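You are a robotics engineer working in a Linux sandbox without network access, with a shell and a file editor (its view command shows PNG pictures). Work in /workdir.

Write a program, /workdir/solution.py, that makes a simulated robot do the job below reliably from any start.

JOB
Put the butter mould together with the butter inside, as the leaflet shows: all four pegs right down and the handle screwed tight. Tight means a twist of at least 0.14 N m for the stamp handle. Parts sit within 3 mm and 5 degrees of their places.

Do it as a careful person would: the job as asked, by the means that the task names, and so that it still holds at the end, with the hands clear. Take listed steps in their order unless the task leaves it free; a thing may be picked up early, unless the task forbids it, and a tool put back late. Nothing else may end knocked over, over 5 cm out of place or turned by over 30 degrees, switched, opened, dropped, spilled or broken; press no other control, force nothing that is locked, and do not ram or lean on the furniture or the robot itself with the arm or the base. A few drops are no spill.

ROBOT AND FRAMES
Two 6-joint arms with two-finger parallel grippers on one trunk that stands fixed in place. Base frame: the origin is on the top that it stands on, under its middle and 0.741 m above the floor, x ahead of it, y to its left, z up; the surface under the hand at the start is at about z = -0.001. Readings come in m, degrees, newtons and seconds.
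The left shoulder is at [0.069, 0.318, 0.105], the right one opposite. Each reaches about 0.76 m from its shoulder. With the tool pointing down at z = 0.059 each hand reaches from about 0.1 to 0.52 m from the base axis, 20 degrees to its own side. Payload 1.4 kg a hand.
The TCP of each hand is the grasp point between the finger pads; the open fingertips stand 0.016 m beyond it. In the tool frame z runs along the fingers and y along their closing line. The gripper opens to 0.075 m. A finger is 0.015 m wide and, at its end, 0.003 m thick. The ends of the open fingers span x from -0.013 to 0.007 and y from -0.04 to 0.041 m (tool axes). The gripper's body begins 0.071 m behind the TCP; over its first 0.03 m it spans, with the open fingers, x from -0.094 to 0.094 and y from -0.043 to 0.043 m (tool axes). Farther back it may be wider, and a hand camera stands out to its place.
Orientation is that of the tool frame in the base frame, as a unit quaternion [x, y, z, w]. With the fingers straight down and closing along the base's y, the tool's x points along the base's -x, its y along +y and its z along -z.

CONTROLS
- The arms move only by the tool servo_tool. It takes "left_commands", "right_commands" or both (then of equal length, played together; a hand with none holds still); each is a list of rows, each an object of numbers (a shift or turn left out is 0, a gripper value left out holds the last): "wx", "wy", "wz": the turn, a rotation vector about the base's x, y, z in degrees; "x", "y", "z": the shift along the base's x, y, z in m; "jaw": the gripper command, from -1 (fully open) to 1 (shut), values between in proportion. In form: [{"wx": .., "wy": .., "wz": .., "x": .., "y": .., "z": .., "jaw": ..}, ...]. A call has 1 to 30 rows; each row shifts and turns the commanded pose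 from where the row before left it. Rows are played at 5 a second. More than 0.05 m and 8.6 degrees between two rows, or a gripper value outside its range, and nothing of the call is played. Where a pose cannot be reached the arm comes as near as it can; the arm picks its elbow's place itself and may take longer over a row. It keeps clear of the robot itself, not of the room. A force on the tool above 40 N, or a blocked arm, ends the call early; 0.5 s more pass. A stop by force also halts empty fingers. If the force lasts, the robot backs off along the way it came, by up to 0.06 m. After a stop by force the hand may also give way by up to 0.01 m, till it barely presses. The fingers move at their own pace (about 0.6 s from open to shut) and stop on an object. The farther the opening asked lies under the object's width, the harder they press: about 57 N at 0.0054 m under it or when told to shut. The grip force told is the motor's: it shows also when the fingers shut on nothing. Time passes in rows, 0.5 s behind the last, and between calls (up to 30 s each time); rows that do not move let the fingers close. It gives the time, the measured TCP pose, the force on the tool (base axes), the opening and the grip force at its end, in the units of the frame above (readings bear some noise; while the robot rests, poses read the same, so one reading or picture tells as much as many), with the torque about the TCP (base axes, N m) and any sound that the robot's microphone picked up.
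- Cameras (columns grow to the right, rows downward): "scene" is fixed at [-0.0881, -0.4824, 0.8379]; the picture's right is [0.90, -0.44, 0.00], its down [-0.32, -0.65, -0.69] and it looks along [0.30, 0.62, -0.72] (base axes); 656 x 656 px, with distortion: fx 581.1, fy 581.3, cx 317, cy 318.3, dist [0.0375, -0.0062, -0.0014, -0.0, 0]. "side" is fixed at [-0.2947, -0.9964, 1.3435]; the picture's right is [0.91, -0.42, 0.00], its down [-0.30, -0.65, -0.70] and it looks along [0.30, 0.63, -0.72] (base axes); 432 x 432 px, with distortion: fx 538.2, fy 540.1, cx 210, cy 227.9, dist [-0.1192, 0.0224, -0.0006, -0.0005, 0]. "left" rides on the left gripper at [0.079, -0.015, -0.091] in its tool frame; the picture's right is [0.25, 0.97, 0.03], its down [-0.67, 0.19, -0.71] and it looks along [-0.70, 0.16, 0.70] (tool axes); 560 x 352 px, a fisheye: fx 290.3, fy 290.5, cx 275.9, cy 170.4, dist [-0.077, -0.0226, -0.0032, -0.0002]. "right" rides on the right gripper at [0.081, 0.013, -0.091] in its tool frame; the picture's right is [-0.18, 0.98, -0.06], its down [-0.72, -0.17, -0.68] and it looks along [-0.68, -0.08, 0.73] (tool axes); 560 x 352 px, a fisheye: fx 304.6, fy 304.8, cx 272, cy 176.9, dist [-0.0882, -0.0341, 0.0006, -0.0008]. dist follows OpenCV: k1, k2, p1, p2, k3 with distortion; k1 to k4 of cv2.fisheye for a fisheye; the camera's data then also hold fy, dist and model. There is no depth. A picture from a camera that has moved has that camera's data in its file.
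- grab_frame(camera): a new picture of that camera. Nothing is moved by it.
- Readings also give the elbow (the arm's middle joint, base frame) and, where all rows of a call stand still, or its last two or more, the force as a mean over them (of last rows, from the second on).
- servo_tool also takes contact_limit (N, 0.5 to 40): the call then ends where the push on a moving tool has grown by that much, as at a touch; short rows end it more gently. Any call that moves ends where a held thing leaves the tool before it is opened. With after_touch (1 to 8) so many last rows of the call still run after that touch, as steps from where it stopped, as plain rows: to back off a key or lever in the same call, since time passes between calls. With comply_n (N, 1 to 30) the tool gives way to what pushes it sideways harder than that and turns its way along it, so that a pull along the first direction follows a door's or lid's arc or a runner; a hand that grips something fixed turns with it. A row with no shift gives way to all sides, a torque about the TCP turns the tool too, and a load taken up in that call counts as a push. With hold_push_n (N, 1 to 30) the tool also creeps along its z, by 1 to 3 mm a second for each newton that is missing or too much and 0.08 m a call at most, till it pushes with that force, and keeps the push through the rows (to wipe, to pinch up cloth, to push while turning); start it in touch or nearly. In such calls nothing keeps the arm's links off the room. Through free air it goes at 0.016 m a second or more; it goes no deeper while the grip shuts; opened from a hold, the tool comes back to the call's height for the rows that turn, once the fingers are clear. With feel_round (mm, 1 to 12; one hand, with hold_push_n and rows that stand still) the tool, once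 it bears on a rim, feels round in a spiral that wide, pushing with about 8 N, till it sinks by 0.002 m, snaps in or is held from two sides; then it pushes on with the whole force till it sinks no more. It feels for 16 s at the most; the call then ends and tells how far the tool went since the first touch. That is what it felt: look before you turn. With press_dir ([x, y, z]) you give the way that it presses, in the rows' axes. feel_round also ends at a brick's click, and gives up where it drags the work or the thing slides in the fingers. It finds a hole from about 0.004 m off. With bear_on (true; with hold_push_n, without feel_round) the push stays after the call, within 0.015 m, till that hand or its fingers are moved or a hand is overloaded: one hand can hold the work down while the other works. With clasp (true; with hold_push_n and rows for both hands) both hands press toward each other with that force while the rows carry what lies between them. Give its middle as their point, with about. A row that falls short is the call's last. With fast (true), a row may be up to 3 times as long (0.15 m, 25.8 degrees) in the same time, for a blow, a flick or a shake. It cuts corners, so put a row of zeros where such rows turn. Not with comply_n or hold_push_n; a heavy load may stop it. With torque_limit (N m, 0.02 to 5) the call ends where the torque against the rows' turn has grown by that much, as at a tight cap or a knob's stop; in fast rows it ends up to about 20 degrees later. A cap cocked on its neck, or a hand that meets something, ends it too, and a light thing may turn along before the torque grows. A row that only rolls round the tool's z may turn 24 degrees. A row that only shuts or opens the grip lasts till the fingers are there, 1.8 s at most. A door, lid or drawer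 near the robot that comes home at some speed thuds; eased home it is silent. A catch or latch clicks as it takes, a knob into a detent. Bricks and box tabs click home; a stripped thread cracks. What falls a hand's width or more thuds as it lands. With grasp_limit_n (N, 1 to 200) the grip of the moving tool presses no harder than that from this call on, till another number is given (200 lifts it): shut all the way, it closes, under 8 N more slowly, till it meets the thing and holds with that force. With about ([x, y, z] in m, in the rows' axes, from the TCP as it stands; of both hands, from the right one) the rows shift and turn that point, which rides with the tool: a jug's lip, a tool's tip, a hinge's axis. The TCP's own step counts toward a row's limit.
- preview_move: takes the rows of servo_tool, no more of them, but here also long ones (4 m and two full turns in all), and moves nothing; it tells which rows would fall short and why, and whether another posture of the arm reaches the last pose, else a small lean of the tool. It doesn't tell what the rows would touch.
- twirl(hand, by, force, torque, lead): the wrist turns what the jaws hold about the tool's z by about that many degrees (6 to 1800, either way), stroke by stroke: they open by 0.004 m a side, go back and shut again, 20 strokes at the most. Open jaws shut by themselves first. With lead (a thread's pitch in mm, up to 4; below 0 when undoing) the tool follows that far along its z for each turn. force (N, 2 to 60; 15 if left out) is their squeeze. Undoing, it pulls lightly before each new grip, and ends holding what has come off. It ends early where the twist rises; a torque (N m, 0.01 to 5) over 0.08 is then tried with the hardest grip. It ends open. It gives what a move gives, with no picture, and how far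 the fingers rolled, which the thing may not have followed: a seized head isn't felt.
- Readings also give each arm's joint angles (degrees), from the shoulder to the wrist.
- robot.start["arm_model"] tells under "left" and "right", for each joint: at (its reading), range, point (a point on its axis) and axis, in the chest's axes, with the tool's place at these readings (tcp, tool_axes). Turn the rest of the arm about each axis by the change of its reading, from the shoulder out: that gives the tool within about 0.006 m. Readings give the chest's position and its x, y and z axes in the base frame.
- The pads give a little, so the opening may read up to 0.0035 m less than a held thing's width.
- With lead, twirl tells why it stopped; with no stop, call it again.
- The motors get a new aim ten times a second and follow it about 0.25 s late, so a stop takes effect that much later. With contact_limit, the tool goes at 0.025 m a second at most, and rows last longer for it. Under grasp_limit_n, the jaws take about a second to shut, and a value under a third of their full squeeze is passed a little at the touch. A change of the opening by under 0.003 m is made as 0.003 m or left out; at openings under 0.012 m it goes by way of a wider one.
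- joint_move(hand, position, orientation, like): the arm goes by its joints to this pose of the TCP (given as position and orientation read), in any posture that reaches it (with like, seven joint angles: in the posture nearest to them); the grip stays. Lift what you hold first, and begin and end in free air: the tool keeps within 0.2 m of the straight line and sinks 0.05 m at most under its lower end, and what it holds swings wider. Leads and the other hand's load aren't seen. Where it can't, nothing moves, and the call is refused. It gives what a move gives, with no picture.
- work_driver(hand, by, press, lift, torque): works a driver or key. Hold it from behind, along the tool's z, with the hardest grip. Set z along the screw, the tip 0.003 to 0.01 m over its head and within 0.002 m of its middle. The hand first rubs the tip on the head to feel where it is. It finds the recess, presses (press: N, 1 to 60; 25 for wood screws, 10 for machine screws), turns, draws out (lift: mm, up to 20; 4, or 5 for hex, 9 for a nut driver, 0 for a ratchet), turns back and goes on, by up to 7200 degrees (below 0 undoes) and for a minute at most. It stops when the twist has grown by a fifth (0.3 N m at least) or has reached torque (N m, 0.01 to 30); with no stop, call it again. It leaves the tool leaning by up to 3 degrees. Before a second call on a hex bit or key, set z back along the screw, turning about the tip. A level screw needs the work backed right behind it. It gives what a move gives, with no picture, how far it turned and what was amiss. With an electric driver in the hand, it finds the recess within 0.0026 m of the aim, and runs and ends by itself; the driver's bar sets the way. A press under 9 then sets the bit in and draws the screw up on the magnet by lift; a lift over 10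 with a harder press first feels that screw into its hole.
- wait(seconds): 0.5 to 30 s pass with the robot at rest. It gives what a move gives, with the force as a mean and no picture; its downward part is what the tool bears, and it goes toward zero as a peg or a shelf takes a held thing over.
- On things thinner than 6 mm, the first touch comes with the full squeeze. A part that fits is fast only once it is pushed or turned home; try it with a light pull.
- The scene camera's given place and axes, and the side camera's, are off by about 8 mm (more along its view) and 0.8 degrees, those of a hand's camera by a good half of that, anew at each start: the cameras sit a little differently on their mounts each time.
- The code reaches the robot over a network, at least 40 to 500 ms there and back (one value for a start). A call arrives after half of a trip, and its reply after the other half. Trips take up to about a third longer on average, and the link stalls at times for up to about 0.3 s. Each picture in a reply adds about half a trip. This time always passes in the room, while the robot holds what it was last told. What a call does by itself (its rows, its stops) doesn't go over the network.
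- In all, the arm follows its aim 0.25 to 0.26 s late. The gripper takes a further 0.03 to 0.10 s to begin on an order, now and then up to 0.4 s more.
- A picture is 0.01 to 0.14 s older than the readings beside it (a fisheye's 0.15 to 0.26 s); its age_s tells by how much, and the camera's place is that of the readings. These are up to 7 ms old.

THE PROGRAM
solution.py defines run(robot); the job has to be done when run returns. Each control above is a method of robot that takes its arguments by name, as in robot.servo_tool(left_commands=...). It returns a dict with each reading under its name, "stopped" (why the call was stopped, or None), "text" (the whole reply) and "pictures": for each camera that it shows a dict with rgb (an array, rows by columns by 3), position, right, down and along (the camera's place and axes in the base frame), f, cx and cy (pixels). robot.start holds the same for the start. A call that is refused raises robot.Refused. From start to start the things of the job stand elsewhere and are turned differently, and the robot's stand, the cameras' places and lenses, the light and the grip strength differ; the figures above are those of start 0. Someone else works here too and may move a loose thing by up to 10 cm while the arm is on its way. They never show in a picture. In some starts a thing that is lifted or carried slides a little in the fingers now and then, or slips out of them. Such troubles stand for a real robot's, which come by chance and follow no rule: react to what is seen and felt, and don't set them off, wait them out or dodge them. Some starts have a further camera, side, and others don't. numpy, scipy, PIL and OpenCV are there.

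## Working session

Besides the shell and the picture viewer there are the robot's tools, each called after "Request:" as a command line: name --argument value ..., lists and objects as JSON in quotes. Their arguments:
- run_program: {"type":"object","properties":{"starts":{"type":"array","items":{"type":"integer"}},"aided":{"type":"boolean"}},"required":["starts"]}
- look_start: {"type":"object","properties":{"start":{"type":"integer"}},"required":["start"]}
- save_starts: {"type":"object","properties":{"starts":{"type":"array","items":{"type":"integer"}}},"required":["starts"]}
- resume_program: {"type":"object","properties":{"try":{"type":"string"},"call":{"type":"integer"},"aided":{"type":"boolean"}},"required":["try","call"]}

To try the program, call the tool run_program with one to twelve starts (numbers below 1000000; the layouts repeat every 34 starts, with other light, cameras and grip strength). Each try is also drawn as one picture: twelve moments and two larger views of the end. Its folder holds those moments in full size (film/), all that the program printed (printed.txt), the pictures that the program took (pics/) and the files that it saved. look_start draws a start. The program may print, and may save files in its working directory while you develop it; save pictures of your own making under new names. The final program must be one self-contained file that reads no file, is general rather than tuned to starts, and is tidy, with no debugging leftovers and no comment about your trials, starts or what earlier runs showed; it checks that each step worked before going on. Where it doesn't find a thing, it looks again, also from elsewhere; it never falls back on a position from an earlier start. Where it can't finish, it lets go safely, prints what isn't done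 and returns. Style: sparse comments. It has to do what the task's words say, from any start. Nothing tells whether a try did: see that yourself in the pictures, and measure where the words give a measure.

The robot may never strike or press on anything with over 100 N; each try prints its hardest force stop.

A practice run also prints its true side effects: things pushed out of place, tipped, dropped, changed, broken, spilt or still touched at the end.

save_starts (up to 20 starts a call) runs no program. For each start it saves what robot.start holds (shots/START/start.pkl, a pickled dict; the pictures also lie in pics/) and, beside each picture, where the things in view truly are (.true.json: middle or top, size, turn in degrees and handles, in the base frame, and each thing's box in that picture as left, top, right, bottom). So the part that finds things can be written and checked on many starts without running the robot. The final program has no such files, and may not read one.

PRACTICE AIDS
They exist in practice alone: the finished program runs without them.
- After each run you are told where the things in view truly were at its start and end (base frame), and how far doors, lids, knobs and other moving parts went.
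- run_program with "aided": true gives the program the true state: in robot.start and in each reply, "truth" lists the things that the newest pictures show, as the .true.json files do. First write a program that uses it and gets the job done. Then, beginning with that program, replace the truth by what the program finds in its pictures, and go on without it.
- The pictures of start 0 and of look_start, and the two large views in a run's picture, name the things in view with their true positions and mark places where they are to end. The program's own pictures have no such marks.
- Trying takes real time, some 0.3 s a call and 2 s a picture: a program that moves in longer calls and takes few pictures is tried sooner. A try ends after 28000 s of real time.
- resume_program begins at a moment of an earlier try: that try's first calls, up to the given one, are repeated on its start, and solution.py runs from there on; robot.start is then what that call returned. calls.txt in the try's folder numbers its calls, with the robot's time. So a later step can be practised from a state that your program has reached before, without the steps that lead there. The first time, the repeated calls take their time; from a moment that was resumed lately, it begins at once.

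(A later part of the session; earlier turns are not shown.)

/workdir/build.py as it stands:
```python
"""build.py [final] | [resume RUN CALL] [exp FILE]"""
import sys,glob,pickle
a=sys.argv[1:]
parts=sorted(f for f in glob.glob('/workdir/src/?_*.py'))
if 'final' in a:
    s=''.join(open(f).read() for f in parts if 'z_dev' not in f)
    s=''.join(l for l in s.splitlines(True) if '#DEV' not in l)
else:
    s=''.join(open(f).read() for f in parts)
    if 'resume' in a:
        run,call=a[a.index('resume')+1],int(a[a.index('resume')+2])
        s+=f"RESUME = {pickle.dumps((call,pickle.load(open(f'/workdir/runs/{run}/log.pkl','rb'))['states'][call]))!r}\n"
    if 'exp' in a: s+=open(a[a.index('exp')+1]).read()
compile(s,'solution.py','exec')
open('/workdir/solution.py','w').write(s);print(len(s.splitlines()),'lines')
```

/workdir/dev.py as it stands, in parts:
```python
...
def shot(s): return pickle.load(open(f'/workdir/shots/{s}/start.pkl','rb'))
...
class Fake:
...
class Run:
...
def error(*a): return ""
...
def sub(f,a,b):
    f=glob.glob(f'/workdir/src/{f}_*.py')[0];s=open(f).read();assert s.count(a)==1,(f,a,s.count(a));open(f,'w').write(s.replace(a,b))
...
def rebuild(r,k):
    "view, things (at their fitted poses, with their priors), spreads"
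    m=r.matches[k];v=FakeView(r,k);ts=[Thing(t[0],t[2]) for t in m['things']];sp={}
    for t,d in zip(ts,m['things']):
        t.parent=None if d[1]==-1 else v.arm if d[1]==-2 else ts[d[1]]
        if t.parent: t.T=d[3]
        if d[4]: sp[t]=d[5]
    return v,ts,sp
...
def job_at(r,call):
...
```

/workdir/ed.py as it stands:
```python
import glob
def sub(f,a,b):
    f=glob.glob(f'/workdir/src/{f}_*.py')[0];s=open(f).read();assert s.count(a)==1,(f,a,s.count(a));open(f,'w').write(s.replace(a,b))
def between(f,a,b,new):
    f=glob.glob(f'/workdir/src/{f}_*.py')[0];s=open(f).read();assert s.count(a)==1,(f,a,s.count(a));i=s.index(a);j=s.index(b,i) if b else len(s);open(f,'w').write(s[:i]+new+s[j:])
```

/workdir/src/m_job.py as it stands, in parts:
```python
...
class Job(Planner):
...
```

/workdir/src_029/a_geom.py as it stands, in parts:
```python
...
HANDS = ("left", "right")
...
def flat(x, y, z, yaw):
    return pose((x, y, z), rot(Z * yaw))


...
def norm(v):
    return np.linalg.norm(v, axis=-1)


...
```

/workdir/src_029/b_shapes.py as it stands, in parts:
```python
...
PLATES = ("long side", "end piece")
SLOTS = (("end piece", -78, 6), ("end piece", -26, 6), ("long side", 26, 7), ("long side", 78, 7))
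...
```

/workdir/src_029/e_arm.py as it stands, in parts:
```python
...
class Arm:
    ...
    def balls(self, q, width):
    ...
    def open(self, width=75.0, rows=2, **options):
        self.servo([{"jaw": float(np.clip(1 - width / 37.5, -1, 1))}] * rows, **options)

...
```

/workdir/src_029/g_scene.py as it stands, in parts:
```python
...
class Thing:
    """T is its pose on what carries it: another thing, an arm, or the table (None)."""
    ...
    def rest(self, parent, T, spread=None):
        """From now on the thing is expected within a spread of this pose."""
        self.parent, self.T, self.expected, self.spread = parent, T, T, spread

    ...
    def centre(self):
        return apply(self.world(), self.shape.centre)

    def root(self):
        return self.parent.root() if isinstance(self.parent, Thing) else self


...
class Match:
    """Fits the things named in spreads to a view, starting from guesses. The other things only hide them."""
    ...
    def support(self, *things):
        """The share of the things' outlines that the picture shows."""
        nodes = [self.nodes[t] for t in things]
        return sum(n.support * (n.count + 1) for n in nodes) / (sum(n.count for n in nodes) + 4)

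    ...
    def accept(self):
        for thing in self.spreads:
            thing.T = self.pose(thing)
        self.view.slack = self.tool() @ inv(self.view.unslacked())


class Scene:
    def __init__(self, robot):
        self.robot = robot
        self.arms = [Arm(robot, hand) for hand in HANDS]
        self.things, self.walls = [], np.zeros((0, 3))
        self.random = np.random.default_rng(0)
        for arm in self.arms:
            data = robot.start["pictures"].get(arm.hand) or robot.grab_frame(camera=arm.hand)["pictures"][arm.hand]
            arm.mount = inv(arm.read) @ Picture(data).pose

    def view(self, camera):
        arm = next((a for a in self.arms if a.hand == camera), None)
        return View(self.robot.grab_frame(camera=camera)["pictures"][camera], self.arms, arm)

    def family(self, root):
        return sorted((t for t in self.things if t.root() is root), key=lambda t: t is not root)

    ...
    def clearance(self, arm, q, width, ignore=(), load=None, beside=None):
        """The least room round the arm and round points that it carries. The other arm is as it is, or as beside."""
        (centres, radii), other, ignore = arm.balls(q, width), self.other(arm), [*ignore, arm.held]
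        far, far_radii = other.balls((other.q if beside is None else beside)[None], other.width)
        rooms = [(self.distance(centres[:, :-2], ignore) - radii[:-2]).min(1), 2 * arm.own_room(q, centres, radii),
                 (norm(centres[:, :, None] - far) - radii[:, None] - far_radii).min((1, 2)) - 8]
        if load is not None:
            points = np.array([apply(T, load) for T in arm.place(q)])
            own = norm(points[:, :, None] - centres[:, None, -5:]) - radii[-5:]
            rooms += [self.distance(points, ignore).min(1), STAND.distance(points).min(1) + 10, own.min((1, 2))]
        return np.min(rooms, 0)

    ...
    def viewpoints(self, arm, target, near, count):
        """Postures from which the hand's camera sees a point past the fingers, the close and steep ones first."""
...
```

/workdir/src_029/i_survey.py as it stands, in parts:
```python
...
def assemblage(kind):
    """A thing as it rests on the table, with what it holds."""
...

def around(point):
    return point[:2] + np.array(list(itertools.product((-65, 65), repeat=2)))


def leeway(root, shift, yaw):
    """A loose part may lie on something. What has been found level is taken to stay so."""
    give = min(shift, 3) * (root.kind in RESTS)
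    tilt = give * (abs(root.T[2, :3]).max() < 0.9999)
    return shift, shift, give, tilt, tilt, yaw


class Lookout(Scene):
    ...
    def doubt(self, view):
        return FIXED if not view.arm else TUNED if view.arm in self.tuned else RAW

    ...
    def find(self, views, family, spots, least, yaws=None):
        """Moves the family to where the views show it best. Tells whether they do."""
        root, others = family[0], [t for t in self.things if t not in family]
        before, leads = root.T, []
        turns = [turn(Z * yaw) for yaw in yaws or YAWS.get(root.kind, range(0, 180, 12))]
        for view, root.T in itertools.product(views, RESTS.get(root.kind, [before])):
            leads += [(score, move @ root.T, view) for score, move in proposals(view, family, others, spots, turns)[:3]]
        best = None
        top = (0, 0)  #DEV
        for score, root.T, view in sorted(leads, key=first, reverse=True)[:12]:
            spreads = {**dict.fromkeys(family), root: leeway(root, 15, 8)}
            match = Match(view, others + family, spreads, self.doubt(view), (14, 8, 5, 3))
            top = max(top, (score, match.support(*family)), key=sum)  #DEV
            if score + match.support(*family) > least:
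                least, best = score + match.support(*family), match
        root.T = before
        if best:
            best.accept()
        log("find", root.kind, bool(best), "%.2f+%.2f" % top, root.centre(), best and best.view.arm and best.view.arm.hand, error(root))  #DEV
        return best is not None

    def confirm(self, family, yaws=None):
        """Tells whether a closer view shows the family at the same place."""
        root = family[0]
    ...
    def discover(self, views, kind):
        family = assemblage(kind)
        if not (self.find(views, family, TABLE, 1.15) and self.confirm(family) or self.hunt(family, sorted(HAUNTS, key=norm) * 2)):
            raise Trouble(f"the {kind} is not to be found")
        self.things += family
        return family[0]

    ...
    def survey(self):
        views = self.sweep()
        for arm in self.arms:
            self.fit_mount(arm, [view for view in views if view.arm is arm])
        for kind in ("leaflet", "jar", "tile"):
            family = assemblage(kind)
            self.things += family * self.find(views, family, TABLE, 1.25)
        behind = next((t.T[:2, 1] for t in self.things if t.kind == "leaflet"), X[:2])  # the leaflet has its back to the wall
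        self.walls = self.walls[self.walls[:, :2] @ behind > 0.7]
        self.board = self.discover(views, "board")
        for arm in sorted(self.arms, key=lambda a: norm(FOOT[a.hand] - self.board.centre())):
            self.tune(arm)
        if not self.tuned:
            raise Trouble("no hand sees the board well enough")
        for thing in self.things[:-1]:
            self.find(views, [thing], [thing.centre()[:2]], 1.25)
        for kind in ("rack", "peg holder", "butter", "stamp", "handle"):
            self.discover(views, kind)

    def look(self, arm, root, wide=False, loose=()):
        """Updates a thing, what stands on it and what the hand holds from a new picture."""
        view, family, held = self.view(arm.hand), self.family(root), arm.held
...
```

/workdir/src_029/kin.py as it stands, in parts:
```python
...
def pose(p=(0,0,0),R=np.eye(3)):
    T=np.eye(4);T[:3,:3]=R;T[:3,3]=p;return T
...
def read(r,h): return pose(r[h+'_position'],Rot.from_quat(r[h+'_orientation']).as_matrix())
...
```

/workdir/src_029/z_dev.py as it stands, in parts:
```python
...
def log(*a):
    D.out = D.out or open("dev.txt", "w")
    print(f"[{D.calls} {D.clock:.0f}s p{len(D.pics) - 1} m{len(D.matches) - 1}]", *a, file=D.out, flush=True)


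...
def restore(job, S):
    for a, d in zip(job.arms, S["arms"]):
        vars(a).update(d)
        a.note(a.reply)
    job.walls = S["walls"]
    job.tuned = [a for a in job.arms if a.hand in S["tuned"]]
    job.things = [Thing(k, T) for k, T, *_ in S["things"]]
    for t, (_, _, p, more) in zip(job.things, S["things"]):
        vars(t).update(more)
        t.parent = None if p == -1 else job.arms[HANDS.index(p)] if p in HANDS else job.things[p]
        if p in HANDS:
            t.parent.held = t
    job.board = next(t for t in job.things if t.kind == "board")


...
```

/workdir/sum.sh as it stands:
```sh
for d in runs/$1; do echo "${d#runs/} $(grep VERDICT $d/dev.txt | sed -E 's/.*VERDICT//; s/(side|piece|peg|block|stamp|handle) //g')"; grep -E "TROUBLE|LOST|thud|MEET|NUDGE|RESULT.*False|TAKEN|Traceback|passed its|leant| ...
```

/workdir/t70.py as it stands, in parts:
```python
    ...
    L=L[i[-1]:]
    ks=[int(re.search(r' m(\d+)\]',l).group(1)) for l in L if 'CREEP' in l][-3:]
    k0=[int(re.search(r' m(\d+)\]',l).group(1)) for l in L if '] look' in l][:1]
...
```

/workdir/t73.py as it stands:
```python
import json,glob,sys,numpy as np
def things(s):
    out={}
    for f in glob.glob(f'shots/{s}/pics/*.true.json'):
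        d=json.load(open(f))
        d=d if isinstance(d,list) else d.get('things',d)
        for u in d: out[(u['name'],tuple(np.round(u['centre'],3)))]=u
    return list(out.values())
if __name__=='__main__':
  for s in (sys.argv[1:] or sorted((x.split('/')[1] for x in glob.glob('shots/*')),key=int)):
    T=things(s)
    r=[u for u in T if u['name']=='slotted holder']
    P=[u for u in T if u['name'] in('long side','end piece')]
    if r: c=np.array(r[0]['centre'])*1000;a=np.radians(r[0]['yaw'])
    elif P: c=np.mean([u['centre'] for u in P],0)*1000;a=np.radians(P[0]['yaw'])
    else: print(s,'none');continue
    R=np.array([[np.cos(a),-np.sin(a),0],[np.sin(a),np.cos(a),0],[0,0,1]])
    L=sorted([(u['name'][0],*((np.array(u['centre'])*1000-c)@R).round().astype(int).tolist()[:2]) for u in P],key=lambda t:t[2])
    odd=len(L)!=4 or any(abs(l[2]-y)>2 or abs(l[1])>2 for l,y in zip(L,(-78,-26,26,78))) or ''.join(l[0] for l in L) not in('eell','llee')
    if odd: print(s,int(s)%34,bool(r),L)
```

```bash
cd /workdir && cat src/d_kin.py src/e_arm.py; sed -n 152,200p dev.py | cut -c1-220
```

```text
# ---------------------------------------------------------------- the arms' kinematics
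# Joints, alike for both arms: swing, shoulder, elbow, wrist pitch, wrist lean, roll. At zero the tool points down.

DOWN = np.diag([-1.0, 1.0, -1.0])
FOOT = {"left": np.array([60.0, 300, 105]), "right": np.array([60.0, -300, 105])}
AXES = np.array([Z, Y, Y, Y, X, Z])
LINKS = np.array([[20, 0, 0], [0, 0, 264], [245, 0, 60], [0, 0, -74], [0, 0, 0], [-44, 0, -166.3]])
MASSES = np.array([0, 1.3, 1.0, 0.45, 0.35, 0.8])
LOW = np.array([-140, -80, -69, -176, -86, -116.0])
HIGH = np.array([140, 116, 83, -3.5, 86, 116.0])


def spin(axis, degrees):
    K = np.cross(np.eye(3), axis)
    a = np.asarray(degrees)[..., None, None] * RAD
    return np.eye(3) + np.sin(a) * K + (1 - np.cos(a)) * (K @ K)


def skeleton(hand, q):
    """The poses of the links' far ends, for any array of joint angles."""
    R, p = np.eye(3), FOOT[hand]
    links = np.zeros(q.shape + (4, 4))
    for i in range(6):
        R = R @ spin(AXES[i], q[..., i])
        p = p + R @ LINKS[i]
        links[..., i, :3, :3], links[..., i, :3, 3], links[..., i, 3, 3] = R, p, 1
    return links


def forward(hand, q):
    return skeleton(hand, q)[..., 5, :, :] @ pose(R=DOWN)


def outreach(hand, q):
    """How far the wrist stands out from the axis of the swing."""
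    return skeleton(hand, q * (0, 1, 1, 1, 1, 1))[..., 3, 0, 3] - FOOT[hand][0]


def joint_lines(hand, q):
    """Each joint's place and axis, and the middle of the link that it carries."""
    links = skeleton(hand, q)
    spans, axes = [np.einsum("...ij,...j->...i", links[..., :3, :3], v) for v in (LINKS, AXES)]
    return links[..., :3, 3] - spans, axes, links[..., :3, 3] - spans / 2


def weight_torques(hand, q):
    places, axes, middles = joint_lines(hand, q)
    beyond = np.triu(np.tile(MASSES, (6, 1)))
    moment = beyond @ middles - beyond.sum(1)[:, None] * places
    return (np.cross(moment, -9.81e-3 * Z) * axes).sum(-1)


def inverse(hand, T):
    R = T[..., :3, :3] @ DOWN
    wrist = T[..., :3, 3] - R @ LINKS[5] - FOOT[hand]
    swing = np.arctan2(wrist[..., 1], wrist[..., 0])
    R = spin(Z, -swing / RAD) @ R
    pitch = np.arctan2(R[..., 0, 2], R[..., 2, 2])
    lean = -np.arcsin(R[..., 1, 2].clip(-1, 1))
    roll = np.arctan2(R[..., 1, 0], R[..., 1, 1])
    out = norm(wrist[..., :2]) - LINKS[3, 2] * np.sin(pitch) - LINKS[0, 0]
    up = wrist[..., 2] - LINKS[3, 2] * np.cos(pitch)
    a, b, c = norm(LINKS[1]), norm(LINKS[2]), np.hypot(out, up)
    shoulder = np.arctan2(out, up) - np.arccos(np.clip((a * a + c * c - b * b) / (2 * a * c), -1, 1))
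    elbow = np.arccos(np.clip((c * c - a * a - b * b) / (2 * a * b), -1, 1)) - np.arctan2(LINKS[2, 0], LINKS[2, 2])
    return np.stack([swing, shoulder, elbow, pitch - shoulder - elbow, lean, roll], -1) / RAD


# ---------------------------------------------------------------- one arm

LAG = np.array([0.4, 0.95, 0.9, 0.75, 0.75, 0.65])  # a moving joint trails its command by this much
BREAKAWAY = np.array([0.5, 1.0, 1.0, 0.85, 0.8, 0.6])
PLAY = np.array([0.17, 0.06, 0.02, 0.02, 0.05, 0.04])
MOST_LEAD = np.array([1, 1, 1, 5, 5, 2])
STIFFNESS = np.array([80, 80, 80, 10, 10, 10]) * RAD
TUCKED = np.array([0, -14, -14, -8, 0, 0.0])
REST = np.array([0, 25.4, -16.3, -8.4, 0, 0])  # the posture in which the position reads true

# An arm's errors by row: joint zeros, sag per N m, sine and cosine terms, foot, tool, reading at rest.
ERROR_MEAN = np.array([[0, 0, 0, 0, 0, 0], [0, 0.03, 0.02, 0.23, 0.05, 0], [0, 0, 0, 0, 0, 0], [0, 0, 0, 0, 0, 0],
                       [0, 0, 5, 0, -0.5, 0], [0, 0, 0, 0, 0, 0], [0, 0, -5, 0, 0, 0]])
ERROR_SPREAD = np.array([[1, 1.5, 1.5, 4, 4, 4], [0, 0.05, 0.05, 0.15, 0.15, 0], [0.7] * 6, [0.7] * 6,
                         [2, 2, 6, 0.5, 0.6, 0], [0.6, 0.6, 0.6, 0.2, 0.2, 0.2], [2, 2, 6, 0, 0, 0]])

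# Balls (x, y, z, radius) that cover a finger, the rest of the hand, and the links by their number.
FINGER_BALLS = np.array([(2.5, 1, 12, 3), (-5.5, 1.5, 10, 3), (1, 2.5, 2, 4.5), (-12, 3, 2, 4), (0, 4, -11, 5.5),
                         (-21, 4, -7, 4.5), (-30, 6, -17, 6), (-3, 8, -30, 9), (-41, 9, -31, 9), (-55, 13, -48, 12),
                         (-85, 13, -60, 12), (-6, 13, -56, 12), (-30, 13, -52, 12)])
HAND_BALLS = np.array([(x, y, -84, 25) for x in (-18, -70) for y in (-40, 0, 40)]
                      + [(-44, 0, -115, 36), (-44, 0, -160, 38), (10, 0, -118, 14), (45, 0, -110, 16)])
LINK_BALLS = [(3, (68, 0, 0), 46), (3, (0, 0, 74), 48), (2, (-70, 0, 0), 42), (2, (-140, 0, 0), 42),
              (2, (-200, 0, -10), 50), (1, (0, 0, 0), 52), (1, (0, 0, -70), 42), (1, (0, 0, -130), 36),
              (1, (0, 0, -190), 40), (0, (0, 0, 0), 48), (0, (-20, 0, -60), 48)]


class Trouble(Exception):
    pass


class Lost(Trouble):
    def __init__(self, thing):
        super().__init__(f"the {thing.kind} is not where it was")
        self.thing = thing


def upward(tool):
    """The steepest way along the pads."""
    return unit(Z - tool[..., :3, 1] * tool[..., 2:3, 1])


def lifted(tool, by):
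    tool = tool.copy()
    tool[..., :3, 3] += by * upward(tool)
    return tool


def true_pose(hand, errors, q):
    zero, sag, sine, cosine, foot, tool, _ = errors
    q = q + zero + sag * weight_torques(hand, q) + sine * np.sin(q * RAD) + cosine * (np.cos(q * RAD) - 1)
    return pose(FOOT[hand]) @ twist(foot) @ pose(-FOOT[hand]) @ forward(hand, q) @ twist(tool)


def reading_shift(hand, errors):
    return (true_pose(hand, errors, REST) - forward(hand, REST))[:3, 3] + errors[6, :3]


class Arm:
    """Poses are in the base frame, shifted so that the table's top is at z = 0."""

    def __init__(self, robot, hand):
        self.robot, self.hand = robot, hand
        self.outward = 1 if hand == "left" else -1
        self.parking = TUCKED + (65 * self.outward, 0, 0, 0, 0, 0)
        self.errors = ERROR_MEAN
        self.slack = pose()  # what the latest picture adds to the model
        self.way = np.zeros(6)  # where each joint stands in its play
        self.doubt = np.full(6, 0.1)  # variance of the command as it is known here
        self.shy = 5.0  # how far it keeps from the robot's body
        self.load = self.grip_width = 0.0
        self.held = self.mount = None
        self.blind = 0  # how many pictures in a row have not shown what is held
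        self.note(robot.start)
        self.command = self.read

    def note(self, reply):
        self.reply = reply
        position, orientation, width = [reply[f"{self.hand}_{name}"] for name in ("position", "orientation", "width")]
        self.read = pose(np.multiply(position, 1000), Rotation.from_quat(orientation).as_matrix())
        self.width, self.torque = width * 1000, reply[f"{self.hand}_torque"][2]
        self.squeeze = reply[f"{self.hand}_grasp_force"]
        self.shift = reading_shift(self.hand, self.errors)
        self.motors = self.angles(self.read)

    def angles(self, read):
        return inverse(self.hand, pose(-self.shift) @ read)

    @property
    def q(self):
        return self.motors - PLAY * self.way

    def place(self, q):
        return self.slack @ true_pose(self.hand, self.errors, q)

    def world(self):
        return self.place(self.q)

    def solve(self, T):
        zero = self.errors[0]
        q = inverse(self.hand, T) - zero
        for _ in range(3):
            q = inverse(self.hand, T @ np.linalg.inv(self.place(q)) @ forward(self.hand, q + zero)) - zero
        return q

    def reading(self, q):
        return pose(self.shift) @ forward(self.hand, q)

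    def spare(self, q):
        """How far the joints are from their ends. The controller checks them for the pose as read, too."""
        both = np.array([q, inverse(self.hand, self.reading(q))])
        return np.minimum(both - LOW, HIGH - both).min(0)

    def bounded(self, q):
        ends = LOW - (1, 1, 4, 1, 1, 1), HIGH + 1
        return self.angles(forward(self.hand, inverse(self.hand, self.reading(np.clip(q, *ends))).clip(*ends)))

    def reach(self, T):
        """Like solve, but leans the tool outward or draws it inward where the wrist or the elbow is at its end."""
        T, tip = T.copy(), self.held.T[:3, 3] if self.held else PAD
        q = self.solve(T)
        pinned = ((q[..., 1:2] + 30) / 12).clip(0, 1)  # close to the foot, the tip cannot keep its place
        for _ in range(12):
            elbow, wrist = (0.5 - self.spare(q)[..., 2:4]).clip(0, 20).T
            if max(elbow.max(), wrist.max()) < 0.3:
                break
            swing, before = spin(Z, q[..., 0]), T[..., :3, :3] @ tip
            T[..., :3, :3] = swing @ spin(Y, -0.6 * wrist) @ spin(Z, -q[..., 0]) @ T[..., :3, :3]
            T[..., :3, 3] += pinned * (before - T[..., :3, :3] @ tip) + swing[..., 0] * (elbow * np.sign(q[..., 2]))[..., None]
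            q = self.solve(T)
        return q

    def jacobian(self, tip):
        """Motion of a point of the tool for one degree of each joint."""
        places, axes, _ = joint_lines(self.hand, self.q + self.errors[0])
        return np.vstack([np.cross(axes, apply(self.world(), tip) - places).T * RAD, axes.T])

    def strain(self, force):
        """How far the command has to lead the joints for the tool to exert a force."""
        return force @ self.jacobian(PAD)[:3] / RAD / 1000 / STIFFNESS

    def balls(self, q, width):
        fingers = [(FINGER_BALLS + (0, width / 2, 0, 0)) * (1, side, 1, 1) for side in SIGNS]
        local = np.vstack(fingers + [HAND_BALLS, np.r_[apply(self.mount, -8 * Z), 20]])
        tool = self.place(q)
        links = skeleton(self.hand, q + self.errors[0])
        centres = [local[:, :3] @ tool[:, :3, :3].swapaxes(1, 2) + tool[:, None, :3, 3]]
        centres += [(links[:, i, :3] @ np.r_[at, 1])[:, None] for i, at, _ in LINK_BALLS]
        return np.concatenate(centres, 1), np.r_[local[:, 3], [r for *_, r in LINK_BALLS]]

    def own_room(self, q, centres, radii):
        """How far the arm's balls are from the stand and from its own links. The controller also shuns the feet."""
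        hand = slice(0, -len(LINK_BALLS))
        links = norm(centres[:, hand, None] - centres[:, None, -5:]) - radii[hand, None] - radii[-5:]
        stand = STAND.distance(centres[:, :-2]) - radii[:-2]
        feet = norm(self.reading(q)[:, None, :3, 3] - list(FOOT.values())) - 102
        return np.min([links.min((1, 2)), stand.min(1), feet.min(1)], 0) - self.shy

    def cargo(self):
        return apply(self.held.T, self.held.shape.outposts) if self.held else None

    def calibrate(self, sightings, board, spread):
        """Fits the errors to tool poses seen from the board. Returns the board's pose and their misfits."""
        reads, ways, seen, weights = [np.array(a) for a in zip(*sightings)]

        def unpack(x):
            return ERROR_MEAN + ERROR_SPREAD * x[3:].reshape(-1, 6), board @ flat(*x[:2] * spread, 0, x[2] * spread / 5)

        def misfit(x):
            errors, placed = unpack(x)
            q = inverse(self.hand, pose(-reading_shift(self.hand, errors)) @ reads) - PLAY * ways
            D = np.linalg.inv(placed @ seen) @ true_pose(self.hand, errors, q)
            return np.r_[np.einsum("nij,nj->ni", weights, np.c_[D[:, :3, 3], rotvec(D[:, :3, :3])]).ravel(), x]

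        result = least_squares(misfit, np.zeros(3 + ERROR_MEAN.size), method="lm", ftol=1e-3)
        self.errors, board = unpack(result.x)
        self.slack = pose()
        self.note(self.reply)
        return board, norm(result.fun[:6 * len(reads)].reshape(-1, 6))

    def servo(self, rows, **options):
        before = self.motors
        self.note(self.robot.servo_tool(**{f"{self.hand}_commands": rows}, **options))
        self.way = (self.way + (self.motors - before) / 0.17).clip(-1, 1)
        done = not self.reply["stopped"] and "short" not in self.reply["text"]
        if "robot's body" in self.reply["text"]:
            self.shy += np.clip(self.own_room(self.q[None], *self.balls(self.q[None], self.width))[0] + 4, 0, 20)
        if not done:
            self.command, self.doubt = self.read, np.full(6, 0.1 if self.reply["stopped"] else 4.0)
            if not self.reply["stopped"]:
                self.reset()
        if self.held and (self.width < self.grip_width / 2 or self.squeeze < 1):
            raise Lost(self.let_go())
        return done

    def reset(self):
        """A row that fell short leaves the command unknown. A move by the joints sets it anew."""
        with contextlib.suppress(self.robot.Refused):
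            place = {name: self.reply[f"{self.hand}_{name}"] for name in ("position", "orientation")}
            self.note(self.robot.joint_move(hand=self.hand, **place))
            self.doubt = np.full(6, 0.3)

    def play(self, joints, **options):
        """Commands these joint angles, a row each. Tells whether all were played."""
        rows, poses = [], [self.command]
        for T in self.reading(self.bounded(joints)):
            step = np.r_[T[:3, 3] - poses[-1][:3, 3], rotvec(T[:3, :3] @ poses[-1][:3, :3].T)]
            count = int(max(norm(step[:3]) / 48, norm(step[3:]) / 8.4)) + 1
            step /= count
            for rest in range(count - 1, -1, -1):
                rows.append(dict(zip(("x", "y", "z", "wx", "wy", "wz"), np.r_[step[:3] / 1000, step[3:]].tolist())))
                poses.append(pose(T[:3, 3] - rest * step[:3], rot(-rest * step[3:]) @ T[:3, :3]))
        for row in range(0, len(rows), 30):
            self.command = poses[min(row + 30, len(rows))]
            if not self.servo(rows[row:row + 30], **options):
                return False
        return True

    def follow(self, path, pace=30.0, free=True, urge=0.0, **options):
        """Moves through joint angles at pace mm a row, leading each joint by its friction."""
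        if self.spare(np.array(path)).min() < -12:
            raise Trouble("the arm does not reach there")
        corners = np.vstack([self.q, path])
        tools = forward(self.hand, corners)
        steps = []
        for a, b, A, B in zip(corners, corners[1:], tools, tools[1:]):
            d = offset(A, B)
            count = int(max(norm(d[:3]), 4.2 * norm(d[3:]), 4.2 * abs(b - a).max()) / pace) + 1
            steps += list(np.linspace(a, b, count + 1)[1:])
        anchor, lead, run, joints = corners[0], np.zeros(6), np.zeros(6), []
        for q in self.bounded(steps):
            moved = (q - anchor) * (abs(q - anchor) > 0.12)
            run = np.where(moved * run < 0, 0, run) + moved
            anchor, lead = anchor + moved, np.sign(run) * (LAG + PLAY)
            joints += [q + lead] if joints else [corners[0] + lead, q + lead]
        carry = self.strain(Z * self.load)
        if not self.play(np.array(joints + joints[-1:]) + carry + urge, **options):
            return False
        self.way = np.where(abs(run) > 0.8, np.sign(run), self.way)
        if free and self.q[2] > -40:
            most = 0.4 + 2 * np.sqrt(self.doubt)
            surplus = (self.angles(self.command) - self.motors - np.sign(run) * LAG - carry).clip(-most, most)
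            gain = self.doubt / (self.doubt + 0.06) * (abs(run) > 1.1 + most)
            self.command = self.reading(self.angles(self.command) - gain * surplus)
            self.doubt = self.doubt * (1 - gain) + 0.001
            self.surplus = surplus * (gain > 0)  #DEV
        return True

    def line(self, goal, pace=6.0, free=True):
        start = self.world()
        d = offset(start, goal)
        shares = np.linspace(0, 1, int(max(norm(d[:3]), 3 * norm(d[3:])) / pace * 1.1) + 2)[1:]
        return self.follow(self.reach(np.array([start @ twist(d * s) for s in shares])), 1.5 * pace, free)

    def push(self, goal, pace, patience):
        """Works toward a pose in touch with things. Joints that fall behind are led farther."""
        start, urge = self.world(), np.zeros(6)
        d, way = offset(start, goal), unit((goal - start)[:3, 3])
        for share in np.linspace(0, 1, int(norm(d[:3]) / pace) + 2)[1:]:
            aim = start @ twist(d * share)
            q = self.solve(aim)
            for _ in range(patience):
                if not self.follow([q], 3, False, urge):
                    return False
                urge = (urge + 0.8 * (q - self.q) * (abs(q - self.q) > 0.3)).clip(-MOST_LEAD, MOST_LEAD)
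                log("  push", self.miss(aim, PAD), urge, self.reply[self.hand + "_force"])  #DEV
                if (aim - self.world())[:3, 3] @ way < 2.2:
                    break
            else:
                return False
        return True

    def dip(self, tip, depth):
        """The turn of the shoulder that lowers a point of the tool. One joint alone moves it smoothly."""
        return np.eye(6)[1] * depth / -self.jacobian(tip)[2, 1]

    def step(self, change, urge=0.0):
        """Turns some joints by a little. The others are left unstrained, so that their friction holds them."""
        way = np.sign(change)
        aim = np.where(way != 0, self.q + change + way * (BREAKAWAY + PLAY), self.motors)
        aim = aim + self.strain(Z * self.load) + urge
        return self.play(np.array([(self.angles(self.command) + aim) / 2, aim, aim, aim]))

    def relax(self):
        self.step(np.zeros(6))

    def miss(self, goal, tip):
        T = self.world()
        return np.r_[apply(goal, tip) - apply(T, tip), rotvec(goal[:3, :3] @ T[:3, :3].T)]

    def settle(self, goal, tolerance, tip=(0, 0, 0), axes=np.eye(3), tries=8):
        """Brings a point of the tool within a tolerance along and about some axes, moving as few joints as will do."""
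        scale = np.kron(np.eye(2), axes.T) / np.asarray(tolerance, float)[:, None]
        urge = np.zeros(6)
        for _ in range(tries):
            miss, J = scale @ self.miss(goal, tip), scale @ self.jacobian(tip)
            if abs(miss).max() < 1:
                return True
            options, spare = [], self.spare(self.q).clip(0)
            ends = np.where(self.q < (LOW + HIGH) / 2, (-spare, HIGH - self.q), (LOW - self.q, spare))
            for chosen in list(itertools.product((0, 1), repeat=6))[1:]:
                A = J * chosen
                change = np.linalg.solve(A.T @ A + 0.02 * np.eye(6), A.T @ miss)
                change = change.clip(*ends) * chosen
                options.append((norm(miss - A @ change) ** 2 + 0.15 ** 2 * (A * A).sum(), change))
            before, change = self.q, min(options, key=first)[1]
            if not self.step(change, urge):
                break
            short = before + change - self.q
            urge = (urge + 0.5 * short * (abs(short) > 0.25)).clip(-0.7, 0.7)
        return abs(scale @ self.miss(goal, tip)).max() < 1

    def open(self, width=75.0, rows=2, **options):
        self.servo([{"jaw": float(np.clip(1 - width / 37.5, -1, 1))}] * rows, **options)

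    def grip(self, force=200, width=0.0):
        self.open(width, 4, grasp_limit_n=force)
        self.grip_width = self.width

    def grip_softly(self, width):
        """The opening bounds the squeeze, since the force limit may be passed at the touch."""
        wide = min(self.width, width + 12)
        for under in (2, 2.6, 3.2, 4):
            self.open(wide)
            self.grip(5, width - under)
            log("soft", self.width, self.squeeze)  #DEV
            if self.squeeze > 3.4:
                return

    def let_go(self):
        part, self.held, self.load, self.blind = self.held, None, 0.0, 0
        if part and part.parent is self:
            part.rest(None, part.world())
        return part
    def eye(s): return s.slack@s.T@s.arm.mount
def rebuild(r,k):
    "view, things (at their fitted poses, with their priors), spreads"
    m=r.matches[k];v=FakeView(r,k);ts=[Thing(t[0],t[2]) for t in m['things']];sp={}
    for t,d in zip(ts,m['things']):
        t.parent=None if d[1]==-1 else v.arm if d[1]==-2 else ts[d[1]]
        if t.parent: t.T=d[3]
        if d[4]: sp[t]=d[5]
    return v,ts,sp
def board_truth(r,p,board):
    b=next(u for u in r.pics[p]['truth'] if u['name']=='mould board')
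    yaw=b['yaw']+180*round((heading(board.T[:,0])-b['yaw'])/180)
    return flat(b['centre'][0]*1000,b['centre'][1]*1000,b['foot_top_z'][0]*1000,yaw)
def job_at(r,call):
    "a Job as at the last checkpoint before a call"
    s=int(r.dir.split('start')[-1]);job=Job(Fake(shot(s%34)));S=r.states[max(c for c in r.states if c<=call)]
    for a,d in zip(job.arms,S["arms"]): vars(a).update(d);a.note(a.reply)
    job.tuned=[a for a in job.arms if a.hand in S["tuned"]];job.things=[Thing(k,T) for k,T,*_ in S["things"]]
    for t,(_,_,p,more) in zip(job.things,S["things"]):
        vars(t).update(more);t.parent=None if p==-1 else job.arms[HANDS.index(p)] if p in HANDS else job.things[p]
        if p in HANDS: t.parent.held=t
    job.board=next(t for t in job.things if t.kind=="board");return job
```

```bash
cd /workdir && cat > t74.py <<'E'
from dev import *
for d in sorted(glob.glob('runs/'+sys.argv[1])):
    r=Run(d[5:]);s=int(d.split('start')[-1])
    first_cp=min(r.states) if r.states else 10**6
    if r.states: job=job_at(r,first_cp)
    else: job=Job(Fake(shot(s%34)))
    out=[]
    for m in r.moves:
        if m[0]=='follow' and 8<m[2]<=min(first_cp,90 if not r.states else 999):
            a=job.arms[HANDS.index(m[1])];a.slack=pose()
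            path=np.vstack([m[3],m[4]])
            q=np.vstack([np.linspace(p,n,12) for p,n in zip(path,path[1:])])
            c,rad=a.balls(q,75)
            z=(c[:,:-4,2]-rad[:-4]);i,j=np.unravel_index(z.argmin(),z.shape)
            out.append((round(z.min()),m[2],m[1][0],int(j),round((c[-1,:-4,2]-rad[:-4]).min())))
    print(d[5:],sorted(out)[:5])
E
python3 t74.py '030*'
```

```text
030_start306 [(62, 43, 'l', 10, 62), (65, 46, 'l', 10, 149), (77, 76, 'r', 0, 105), (80, 67, 'r', 13, 144), (81, 85, 'r', 10, 252)]
030_start307 [(50, 42, 'l', 10, 65), (53, 46, 'l', 13, 94), (58, 38, 'l', 10, 58), (59, 70, 'r', 0, 101), (75, 49, 'l', 1, 101)]
030_start308 [(60, 43, 'l', 10, 60), (60, 45, 'l', 10, 148), (66, 48, 'l', 10, 66), (66, 50, 'l', 10, 148), (70, 55, 'l', 23, 70)]
030_start309 [(58, 43, 'l', 23, 105), (63, 75, 'r', 0, 74), (65, 41, 'l', 23, 65), (74, 77, 'r', 10, 252), (78, 61, 'r', 13, 125)]
030_start310 [(57, 72, 'r', 13, 132), (63, 49, 'l', 23, 81), (63, 54, 'l', 10, 175), (65, 46, 'l', 23, 65), (67, 51, 'l', 10, 67)]
030_start311 [(77, 78, 'l', 23, 77), (88, 80, 'l', 23, 129), (98, 67, 'l', 13, 153), (98, 75, 'l', 14, 140), (100, 53, 'r', 1, 128)]
030_start312 [(49, 77, 'r', 10, 96), (52, 74, 'r', 10, 52), (71, 51, 'l', 10, 71), (71, 54, 'l', 10, 195), (76, 49, 'l', 13, 105)]
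030_start313 [(56, 46, 'l', 23, 98), (67, 41, 'l', 23, 67), (79, 73, 'r', 1, 86), (86, 97, 'l', 23, 86), (88, 66, 'r', 13, 97)]
030_start314 [(50, 70, 'r', 13, 91), (65, 86, 'r', 10, 252), (67, 84, 'r', 10, 67), (69, 67, 'r', 23, 69), (73, 45, 'l', 10, 89)]
030_start315 [(69, 101, 'l', 14, 69), (71, 59, 'l', 10, 147), (72, 56, 'l', 10, 72), (80, 47, 'l', 23, 80), (81, 51, 'l', 23, 133)]
030_start316 [(55, 81, 'l', 23, 55), (59, 83, 'l', 23, 113), (67, 48, 'r', 23, 67), (67, 70, 'l', 13, 98), (68, 52, 'r', 23, 109)]
030_start317 [(52, 54, 'l', 23, 110), (53, 51, 'l', 23, 53), (59, 69, 'r', 13, 134), (64, 80, 'r', 23, 130), (65, 78, 'r', 23, 65)]
```

```bash
cd /workdir && cp -r src src_030 && cat > e28.py <<'E'
from ed import *
sub('g','''        self.things, self.walls = [], np.zeros((0, 3))
''','''        self.things, self.walls = [], np.zeros((0, 3))
        self.unknown = 60  # until all things are found, the table counts as this much higher
''')
sub('g','''                 (norm(centres[:, :, None] - far) - radii[:, None] - far_radii).min((1, 2)) - 8]
''','''                 (norm(centres[:, :, None] - far) - radii[:, None] - far_radii).min((1, 2)) - 8,
                 (centres[:, :-5, 2] - radii[:-5]).min(1) - self.unknown]
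''')
sub('i','''def around(point):''','''def arrangements(family):
    """Where the plates may stand in the rack: all in the slots, or one of them in a gap beside its slot."""
    slots = {t: pose((0, y, 10)) for t, (kind, y, _) in zip(family[1:], SLOTS) if t.kind == kind}
    return [slots] + [{**slots, t: pose(Y * y) @ T} for t, T in slots.items() for y in (-26, 26) if abs(T[1, 3] + y) < 60]


def around(point):''')
sub('i','''        for score, root.T, view in sorted(leads, key=first, reverse=True)[:12]:
            spreads = {**dict.fromkeys(family), root: leeway(root, 15, 8)}
            match = Match(view, others + family, spreads, self.doubt(view), (14, 8, 5, 3))
            top = max(top, (score, match.support(*family)), key=sum)  #DEV
            if score + match.support(*family) > least:
                least, best = score + match.support(*family), match
        root.T = before
        if best:
            best.accept()
''','''        for score, root.T, view in sorted(leads, key=first, reverse=True)[:12]:
            spreads = {**dict.fromkeys(family), root: leeway(root, 15, 8)}
            for odd, places in enumerate(arrangements(family)):
                match = Match(view, others + family, spreads, self.doubt(view), (14, 8, 5, 3), places)
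                total = score + match.support(*family) - 0.05 * bool(odd)
                top = max(top, (score, total - score), key=sum)  #DEV
                if total > least:
                    least, best = total, match
        root.T = before
        if best:
            best.accept()
            for member in family[1:]:
                member.rest(root, member.T, member.spread)
''')
sub('i','''best.view.arm.hand, error(root))  #DEV''','''best.view.arm.hand, error(root), [round(t.T[1, 3]) for t in family[1:] if t.kind in PLATES] or "")  #DEV''')
sub('i','''            self.discover(views, kind)

    def look''','''            self.discover(views, kind)
        self.unknown = 0

    def look''')
sub('z','''    job.walls = S["walls"]
''','''    job.walls, job.unknown = S["walls"], 0
''')
E
python3 e28.py && sed -i 's/job.board=next(t for t in job.things if t.kind=="board");return job/job.unknown=0;job.board=next(t for t in job.things if t.kind=="board");return job/' dev.py && cat > t75.py <<'E'
from dev import *
import re,time,dev
def lg(*a): print('   ',*a)
dev.log=lg
for d in sorted(sum([glob.glob('runs/'+g) for g in sys.argv[1:]],[])):
    r=Run(d[5:]);s=int(d.split('start')[-1])
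    L=[l for l in open(d+'/dev.txt') if 'find rack' in l][1:]
    print(d[5:])
    for l in L[:7]:
        if '0.00+0.00' in l: continue
        k=int(re.search(r' m(\d+)\]',l).group(1))
        v,ts,sp=rebuild(r,k)
        job=Job(Fake(shot(s%34)));job.tuned=[v.arm];job.things=[t for t in ts if t not in sp]
        c=next(t for t in ts if t.kind=='rack').centre()
        t0=time.time();job.find([v],assemblage('rack'),[c[:2]],1.2);print('       was',l.split('find rack')[1][:18],'%.1fs'%(time.time()-t0))
E
python3 t75.py 024_start5 '030_start30*' '030_start31[2-7]' '029*' | paste - - - | sed -E 's/\s+/ /g' | cut -c1-330
```

```text
024_start5 Traceback (most recent call last):
  File "/workdir/t75.py", line 15, in <module>
    t0=time.time();job.find([v],assemblage('rack'),[c[:2]],1.2);print('       was',l.split('find rack')[1][:18],'%.1fs'%(time.time()-t0))
                   ~~~~~~~~^^^^^^^^^^^^^^^^^^^^^^^^^^^^^^^^^^^^
  File "<string>", line 183, in find
AttributeError: 'Arm' object has no attribute 'hand'
```

```bash
cd /workdir && sed -i "s/v,ts,sp=rebuild(r,k)/v,ts,sp=rebuild(r,k);v.arm.hand='h'/" t75.py && python3 t75.py 024_start5 '030_start30*' '030_start31[2-7]' '029*' | sed -E 's/\s+/ /g; s/find rack//' | awk '/start/{printf "\n%s",$0;next}{printf "%s",$0}' | cut -c1-520
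```

```text
024_start5  True 0.56+0.75 [353.5 48.77 11.25] h [-78, -26, 0, 78] was False 0.55+0.63 [ 1.7s  True 0.55+0.67 [352.84 49.76 11.25] h [-78, -26, 0, 78] was False 0.51+0.63 [ 1.7s  True 0.61+0.81 [352.09 51.4 11.25] h [-78, -26, 0, 78] was True 0.43+0.79 [3 1.5s  True 0.60+0.77 [353.48 49.51 11.25] h [-78, -26, 0, 78] was True 0.59+0.71 [3 1.8s
029_start0  True 0.69+0.79 [297.73 511.48 11.25] h [-78, -26, 26, 78] was True 0.68+0.79 [2 1.7s
029_start11  True 0.66+0.86 [382.43 459.36 11.25] h [-78, -26, 26, 78] was True 0.71+0.86 [3 1.7s
029_start25  True 0.76+0.83 [514.77 458.91 11.25] h [-78, -26, 26, 78] was True 0.74+0.83 [5 1.7s
029_start26  True 0.63+0.79 [308.38 338.11 11.25] h [-78, -26, 26, 78] was True 0.62+0.78 [3 1.7s
029_start27  True 0.70+0.84 [335.69 188.93 11.25] h [-78, -26, 26, 78] was True 0.67+0.85 [3 1.7s
029_start29  True 0.68+0.82 [586.34 356.07 11.25] h [-78, -26, 26, 78] was True 0.70+0.82 [5 1.7s
029_start30  True 0.75+0.75 [223.31 63.34 11.25] h [-78, -26, 26, 78] was True 0.74+0.75 [2 1.7s
029_start32  True 0.58+0.86 [255.16 513.73 11.25] h [-78, -26, 26, 78] was True 0.60+0.86 [2 1.8s
030_start306  True 0.69+0.82 [298.66 508.54 11.25] h [-78, -26, 26, 78] was True 0.71+0.83 [2 1.7s
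030_start307  True 0.61+0.86 [691.84 353.35 11.25] h [-78, -26, 26, 78] was True 0.68+0.85 [6 1.7s
030_start308  True 0.79+0.81 [192.5 514.37 11.25] h [-78, -26, 26, 78] was True 0.81+0.79 [1 1.8s
030_start309  True 0.68+0.75 [226.3 445.1 11.25] h [-78, -26, 26, 78] was True 0.69+0.76 [2 1.7s
030_start312  True 0.63+0.87 [324.8 425.14 11.25] h [-78, -26, 26, 78] was True 0.72+0.87 [3 1.8s
030_start313  True 0.64+0.84 [303.1 505.21 11.25] h [-78, -26, 26, 78] was True 0.69+0.84 [3 1.7s
030_start314  True 0.63+0.88 [263.38 432.2 11.25] h [-78, -26, 26, 78] was True 0.69+0.87 [2 1.8s
030_start315  True 0.55+0.88 [268.15 329.46 11.25] h [-78, -26, 26, 78] was True 0.64+0.89 [2 1.7s
030_start316  True 0.76+0.90 [180.07 175.58 11.25] h [-78, -26, 26, 78] was True 0.78+0.91 [1 1.8s
030_start317  True 0.41+0.81 [382.72 459.48 11.25] h [-78, -26, 26, 78] was True 0.43+0.83 [3 1.7s
```

```bash
cd /workdir && cat > e29.py <<'E'
from ed import *
between('i','def arrangements(family):','def around(point):','''def strays(family):
    """The ways in which one plate may stand elsewhere in the rack: in its slot, or in a gap beside it."""
    return [{plate: pose((0, at, 10))} for plate, (kind, y, _) in zip(family[1:], SLOTS) for at in (y - 26, y, y + 26)
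            if family[0].kind == "rack" and abs(at) < 80 and abs(at - plate.T[1, 3]) > 13]


''')
between('i','''            spreads = {**dict.fromkeys(family), root: leeway(root, 15, 8)}''','''        log("find",''','''            for stray in [{}] + strays(family):
                spreads = {**dict.fromkeys(family), **dict.fromkeys(stray, (6, 3, 0, 0, 0, 1)), root: leeway(root, 15, 8)}
                match = Match(view, others + family, spreads, self.doubt(view), (14, 8, 5, 3), stray)
                total = score + match.support(*family) - 0.05 * len(stray)
                top = max(top, (score, total - score), key=sum)  #DEV
                if total > least:
                    least, best, strayed = total, match, stray
        root.T = before
        if best:
            best.accept()
            for plate in strayed:
                plate.rest(root, plate.T, (4, 1.5, 0.3, 1, 0.3, 1.5))
''')
E
cat ed.py; python3 e29.py; sed -i 's/for plate, (kind, y, _) in zip(family\[1:\], SLOTS)/for plate, (_, y, _) in zip(family[1:], SLOTS)/' src/i_survey.py; grep -n "def strays" -A8 src/i_survey.py; grep -n "def find" -A28 src/i_survey.py | cut -c1-150;  python3 t75.py 024_start5 '030_start30*' '030_start31[2-7]' | sed -E 's/\s+/ /g; s/find rack//' | awk '/start/{printf "\n%s",$0;next}{printf "%s",$0}' | cut -c1-520
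```

```text
import glob
def sub(f,a,b):
    f=glob.glob(f'/workdir/src/{f}_*.py')[0];s=open(f).read();assert s.count(a)==1,(f,a,s.count(a));open(f,'w').write(s.replace(a,b))
def between(f,a,b,new):
    f=glob.glob(f'/workdir/src/{f}_*.py')[0];s=open(f).read();assert s.count(a)==1,(f,a,s.count(a));i=s.index(a);j=s.index(b,i) if b else len(s);open(f,'w').write(s[:i]+new+s[j:])
63:def strays(family):
64-    """The ways in which one plate may stand elsewhere in the rack: in its slot, or in a gap beside it."""
65-    return [{plate: pose((0, at, 10))} for plate, (_, y, _) in zip(family[1:], SLOTS) for at in (y - 26, y, y + 26)
66-            if family[0].kind == "rack" and abs(at) < 80 and abs(at - plate.T[1, 3]) > 13]
67-
68-
69-def around(point):
70-    return point[:2] + np.array(list(itertools.product((-65, 65), repeat=2)))
71-
161:    def find(self, views, family, spots, least, yaws=None):
162-        """Moves the family to where the views show it best. Tells whether they do."""
163-        root, others = family[0], [t for t in self.things if t not in family]
164-        before, leads = root.T, []
165-        turns = [turn(Z * yaw) for yaw in yaws or YAWS.get(root.kind, range(0, 180, 12))]
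166-        for view, root.T in itertools.product(views, RESTS.get(root.kind, [before])):
167-            leads += [(score, move @ root.T, view) for score, move in proposals(view, family, others, spots, turns)[:3]]
168-        best = None
169-        top = (0, 0)  #DEV
170-        for score, root.T, view in sorted(leads, key=first, reverse=True)[:12]:
171-            for stray in [{}] + strays(family):
172-                spreads = {**dict.fromkeys(family), **dict.fromkeys(stray, (6, 3, 0, 0, 0, 1)), root: leeway(root, 15, 8)}
173-                match = Match(view, others + family, spreads, self.doubt(view), (14, 8, 5, 3), stray)
174-                total = score + match.support(*family) - 0.05 * len(stray)
175-                top = max(top, (score, total - score), key=sum)  #DEV
176-                if total > least:
177-                    least, best, strayed = total, match, stray
178-        root.T = before
179-        if best:
180-            best.accept()
181-            for plate in strayed:
182-                plate.rest(root, plate.T, (4, 1.5, 0.3, 1, 0.3, 1.5))
183-        log("find", root.kind, bool(best), "%.2f+%.2f" % top, root.centre(), best and best.view.arm and best.view.arm.hand, error(root), [round(t.
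184-        return best is not None
185-
186-    def confirm(self, family, yaws=None):
187-        """Tells whether a closer view shows the family at the same place."""
188-        root = family[0]
189-        for _ in range(2):

024_start5  True 0.56+0.77 [353. 48.98 11.25] h [-78, -26, 1, 78] was False 0.55+0.63 [ 1.7s  True 0.55+0.75 [352.43 49.71 11.25] h [-78, -26, 1, 78] was False 0.51+0.63 [ 1.7s  True 0.61+0.85 [351.7 51.25 11.25] h [-78, -26, 1, 78] was True 0.43+0.79 [3 1.5s  True 0.60+0.83 [353.25 49.12 11.25] h [-78, -26, 1, 78] was True 0.59+0.71 [3 1.8s
030_start306  True 0.69+0.82 [298.66 508.54 11.25] h [-78, -26, 26, 78] was True 0.71+0.83 [2 1.8s
030_start307  True 0.61+0.86 [691.84 353.35 11.25] h [-78, -26, 26, 78] was True 0.68+0.85 [6 1.8s
030_start308  True 0.79+0.81 [192.5 514.37 11.25] h [-78, -26, 26, 78] was True 0.81+0.79 [1 1.8s
030_start309  True 0.68+0.75 [226.3 445.1 11.25] h [-78, -26, 26, 78] was True 0.69+0.76 [2 1.8s
030_start312  True 0.63+0.87 [324.8 425.14 11.25] h [-78, -26, 26, 78] was True 0.72+0.87 [3 2.0s
030_start313  True 0.64+0.84 [303.1 505.21 11.25] h [-78, -26, 26, 78] was True 0.69+0.84 [3 1.8s
030_start314  True 0.63+0.88 [263.38 432.2 11.25] h [-78, -26, 26, 78] was True 0.69+0.87 [2 1.9s
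030_start315  True 0.55+0.88 [268.15 329.46 11.25] h [-78, -26, 26, 78] was True 0.64+0.89 [2 1.8s
030_start316  True 0.76+0.90 [180.07 175.58 11.25] h [-78, -26, 26, 78] was True 0.78+0.91 [1 1.8s
030_start317  True 0.41+0.81 [382.72 459.48 11.25] h [-78, -26, 26, 78] was True 0.43+0.83 [3 1.7s
```

```bash
cd /workdir && cat > t76.py <<'E'
from dev import *
from t73 import things
for s in range(34):
    b=[u for u in things(s) if u['name']=='mould board']
    if not b: print(s,'-');continue
    b=b[0];job=Job(Fake(shot(s)));job.board=Thing('board',flat(b['centre'][0]*1000,b['centre'][1]*1000,0,b['yaw']));job.things=[job.board]
    out=[]
    for a in job.arms: a.motors=a.parking
    for a in job.arms:
        for job.unknown in (0,60):
            p=job.viewpoints(a,job.board.centre(),235,300)
            out.append((len(p),int((p[:,1]>-32).sum())) if len(p) else 0)
    print(s,job.board.centre()[:2].round(),out)
E
python3 t76.py
```

```text
0 [268. 194.] [(290, 199), (248, 167), (300, 300), (300, 300)]
1 [430. 249.] [(300, 295), (300, 289), (300, 300), (300, 300)]
2 [274. 203.] [(300, 216), (287, 200), (300, 300), (300, 300)]
3 [235. 113.] [(300, 212), (300, 220), (300, 300), (300, 300)]
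4 [318. 205.] [(300, 244), (300, 243), (300, 300), (300, 300)]
5 [ 220. -230.] [(300, 300), (300, 300), (77, 53), (77, 51)]
6 -
7 [252. 210.] [(192, 129), (185, 124), (300, 300), (300, 300)]
8 [313. 152.] [(300, 256), (300, 254), (300, 300), (300, 300)]
9 [237.  43.] [(300, 253), (300, 255), (300, 293), (300, 291)]
10 [242. -95.] [(300, 300), (300, 300), (300, 253), (300, 243)]
11 [319. 120.] [(300, 257), (300, 258), (300, 300), (300, 300)]
12 [343. 218.] [(300, 248), (300, 253), (300, 300), (300, 300)]
13 [285. 331.] [(285, 196), (238, 164), (300, 300), (300, 300)]
14 [ 328. -213.] [(300, 300), (300, 300), (300, 263), (300, 255)]
15 [397. 208.] [(300, 285), (300, 281), (300, 300), (300, 300)]
16 [294. 145.] [(300, 246), (300, 250), (300, 300), (300, 300)]
17 [320. 201.] [(300, 246), (300, 247), (300, 300), (300, 300)]
18 [283. 199.] [(300, 226), (300, 217), (300, 300), (300, 300)]
19 [279. 264.] [(249, 175), (221, 151), (300, 300), (300, 300)]
20 [191. 178.] [(80, 51), (83, 53), (300, 300), (300, 299)]
21 [342. 204.] [(300, 258), (300, 253), (300, 300), (300, 300)]
22 [181.  92.] [(300, 202), (257, 169), (300, 293), (300, 295)]
23 [299. 183.] [(300, 243), (300, 237), (300, 300), (300, 300)]
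24 [243. 124.] [(300, 212), (300, 221), (300, 300), (300, 300)]
25 [364. 216.] [(300, 261), (300, 260), (300, 300), (300, 300)]
26 [281.  42.] [(300, 279), (300, 275), (300, 297), (300, 298)]
27 [ 283. -109.] [(300, 300), (300, 300), (300, 261), (300, 261)]
28 [292. 214.] [(300, 226), (300, 222), (300, 300), (300, 300)]
29 [283. 444.] [(300, 245), (300, 235), (300, 300), (300, 300)]
30 [ 365. -200.] [(300, 300), (300, 300), (300, 268), (300, 271)]
31 [ 226. -170.] [(300, 300), (300, 300), (196, 143), (168, 117)]
32 [229. 196.] [(141, 91), (142, 93), (300, 300), (300, 300)]
33 [440. 291.] [(300, 296), (300, 292), (300, 300), (300, 300)]
```

```bash
cd /workdir && python3 build.py && python3 -c "import ast;ast.parse(open('solution.py').read())"
```

```text
2465 lines
```

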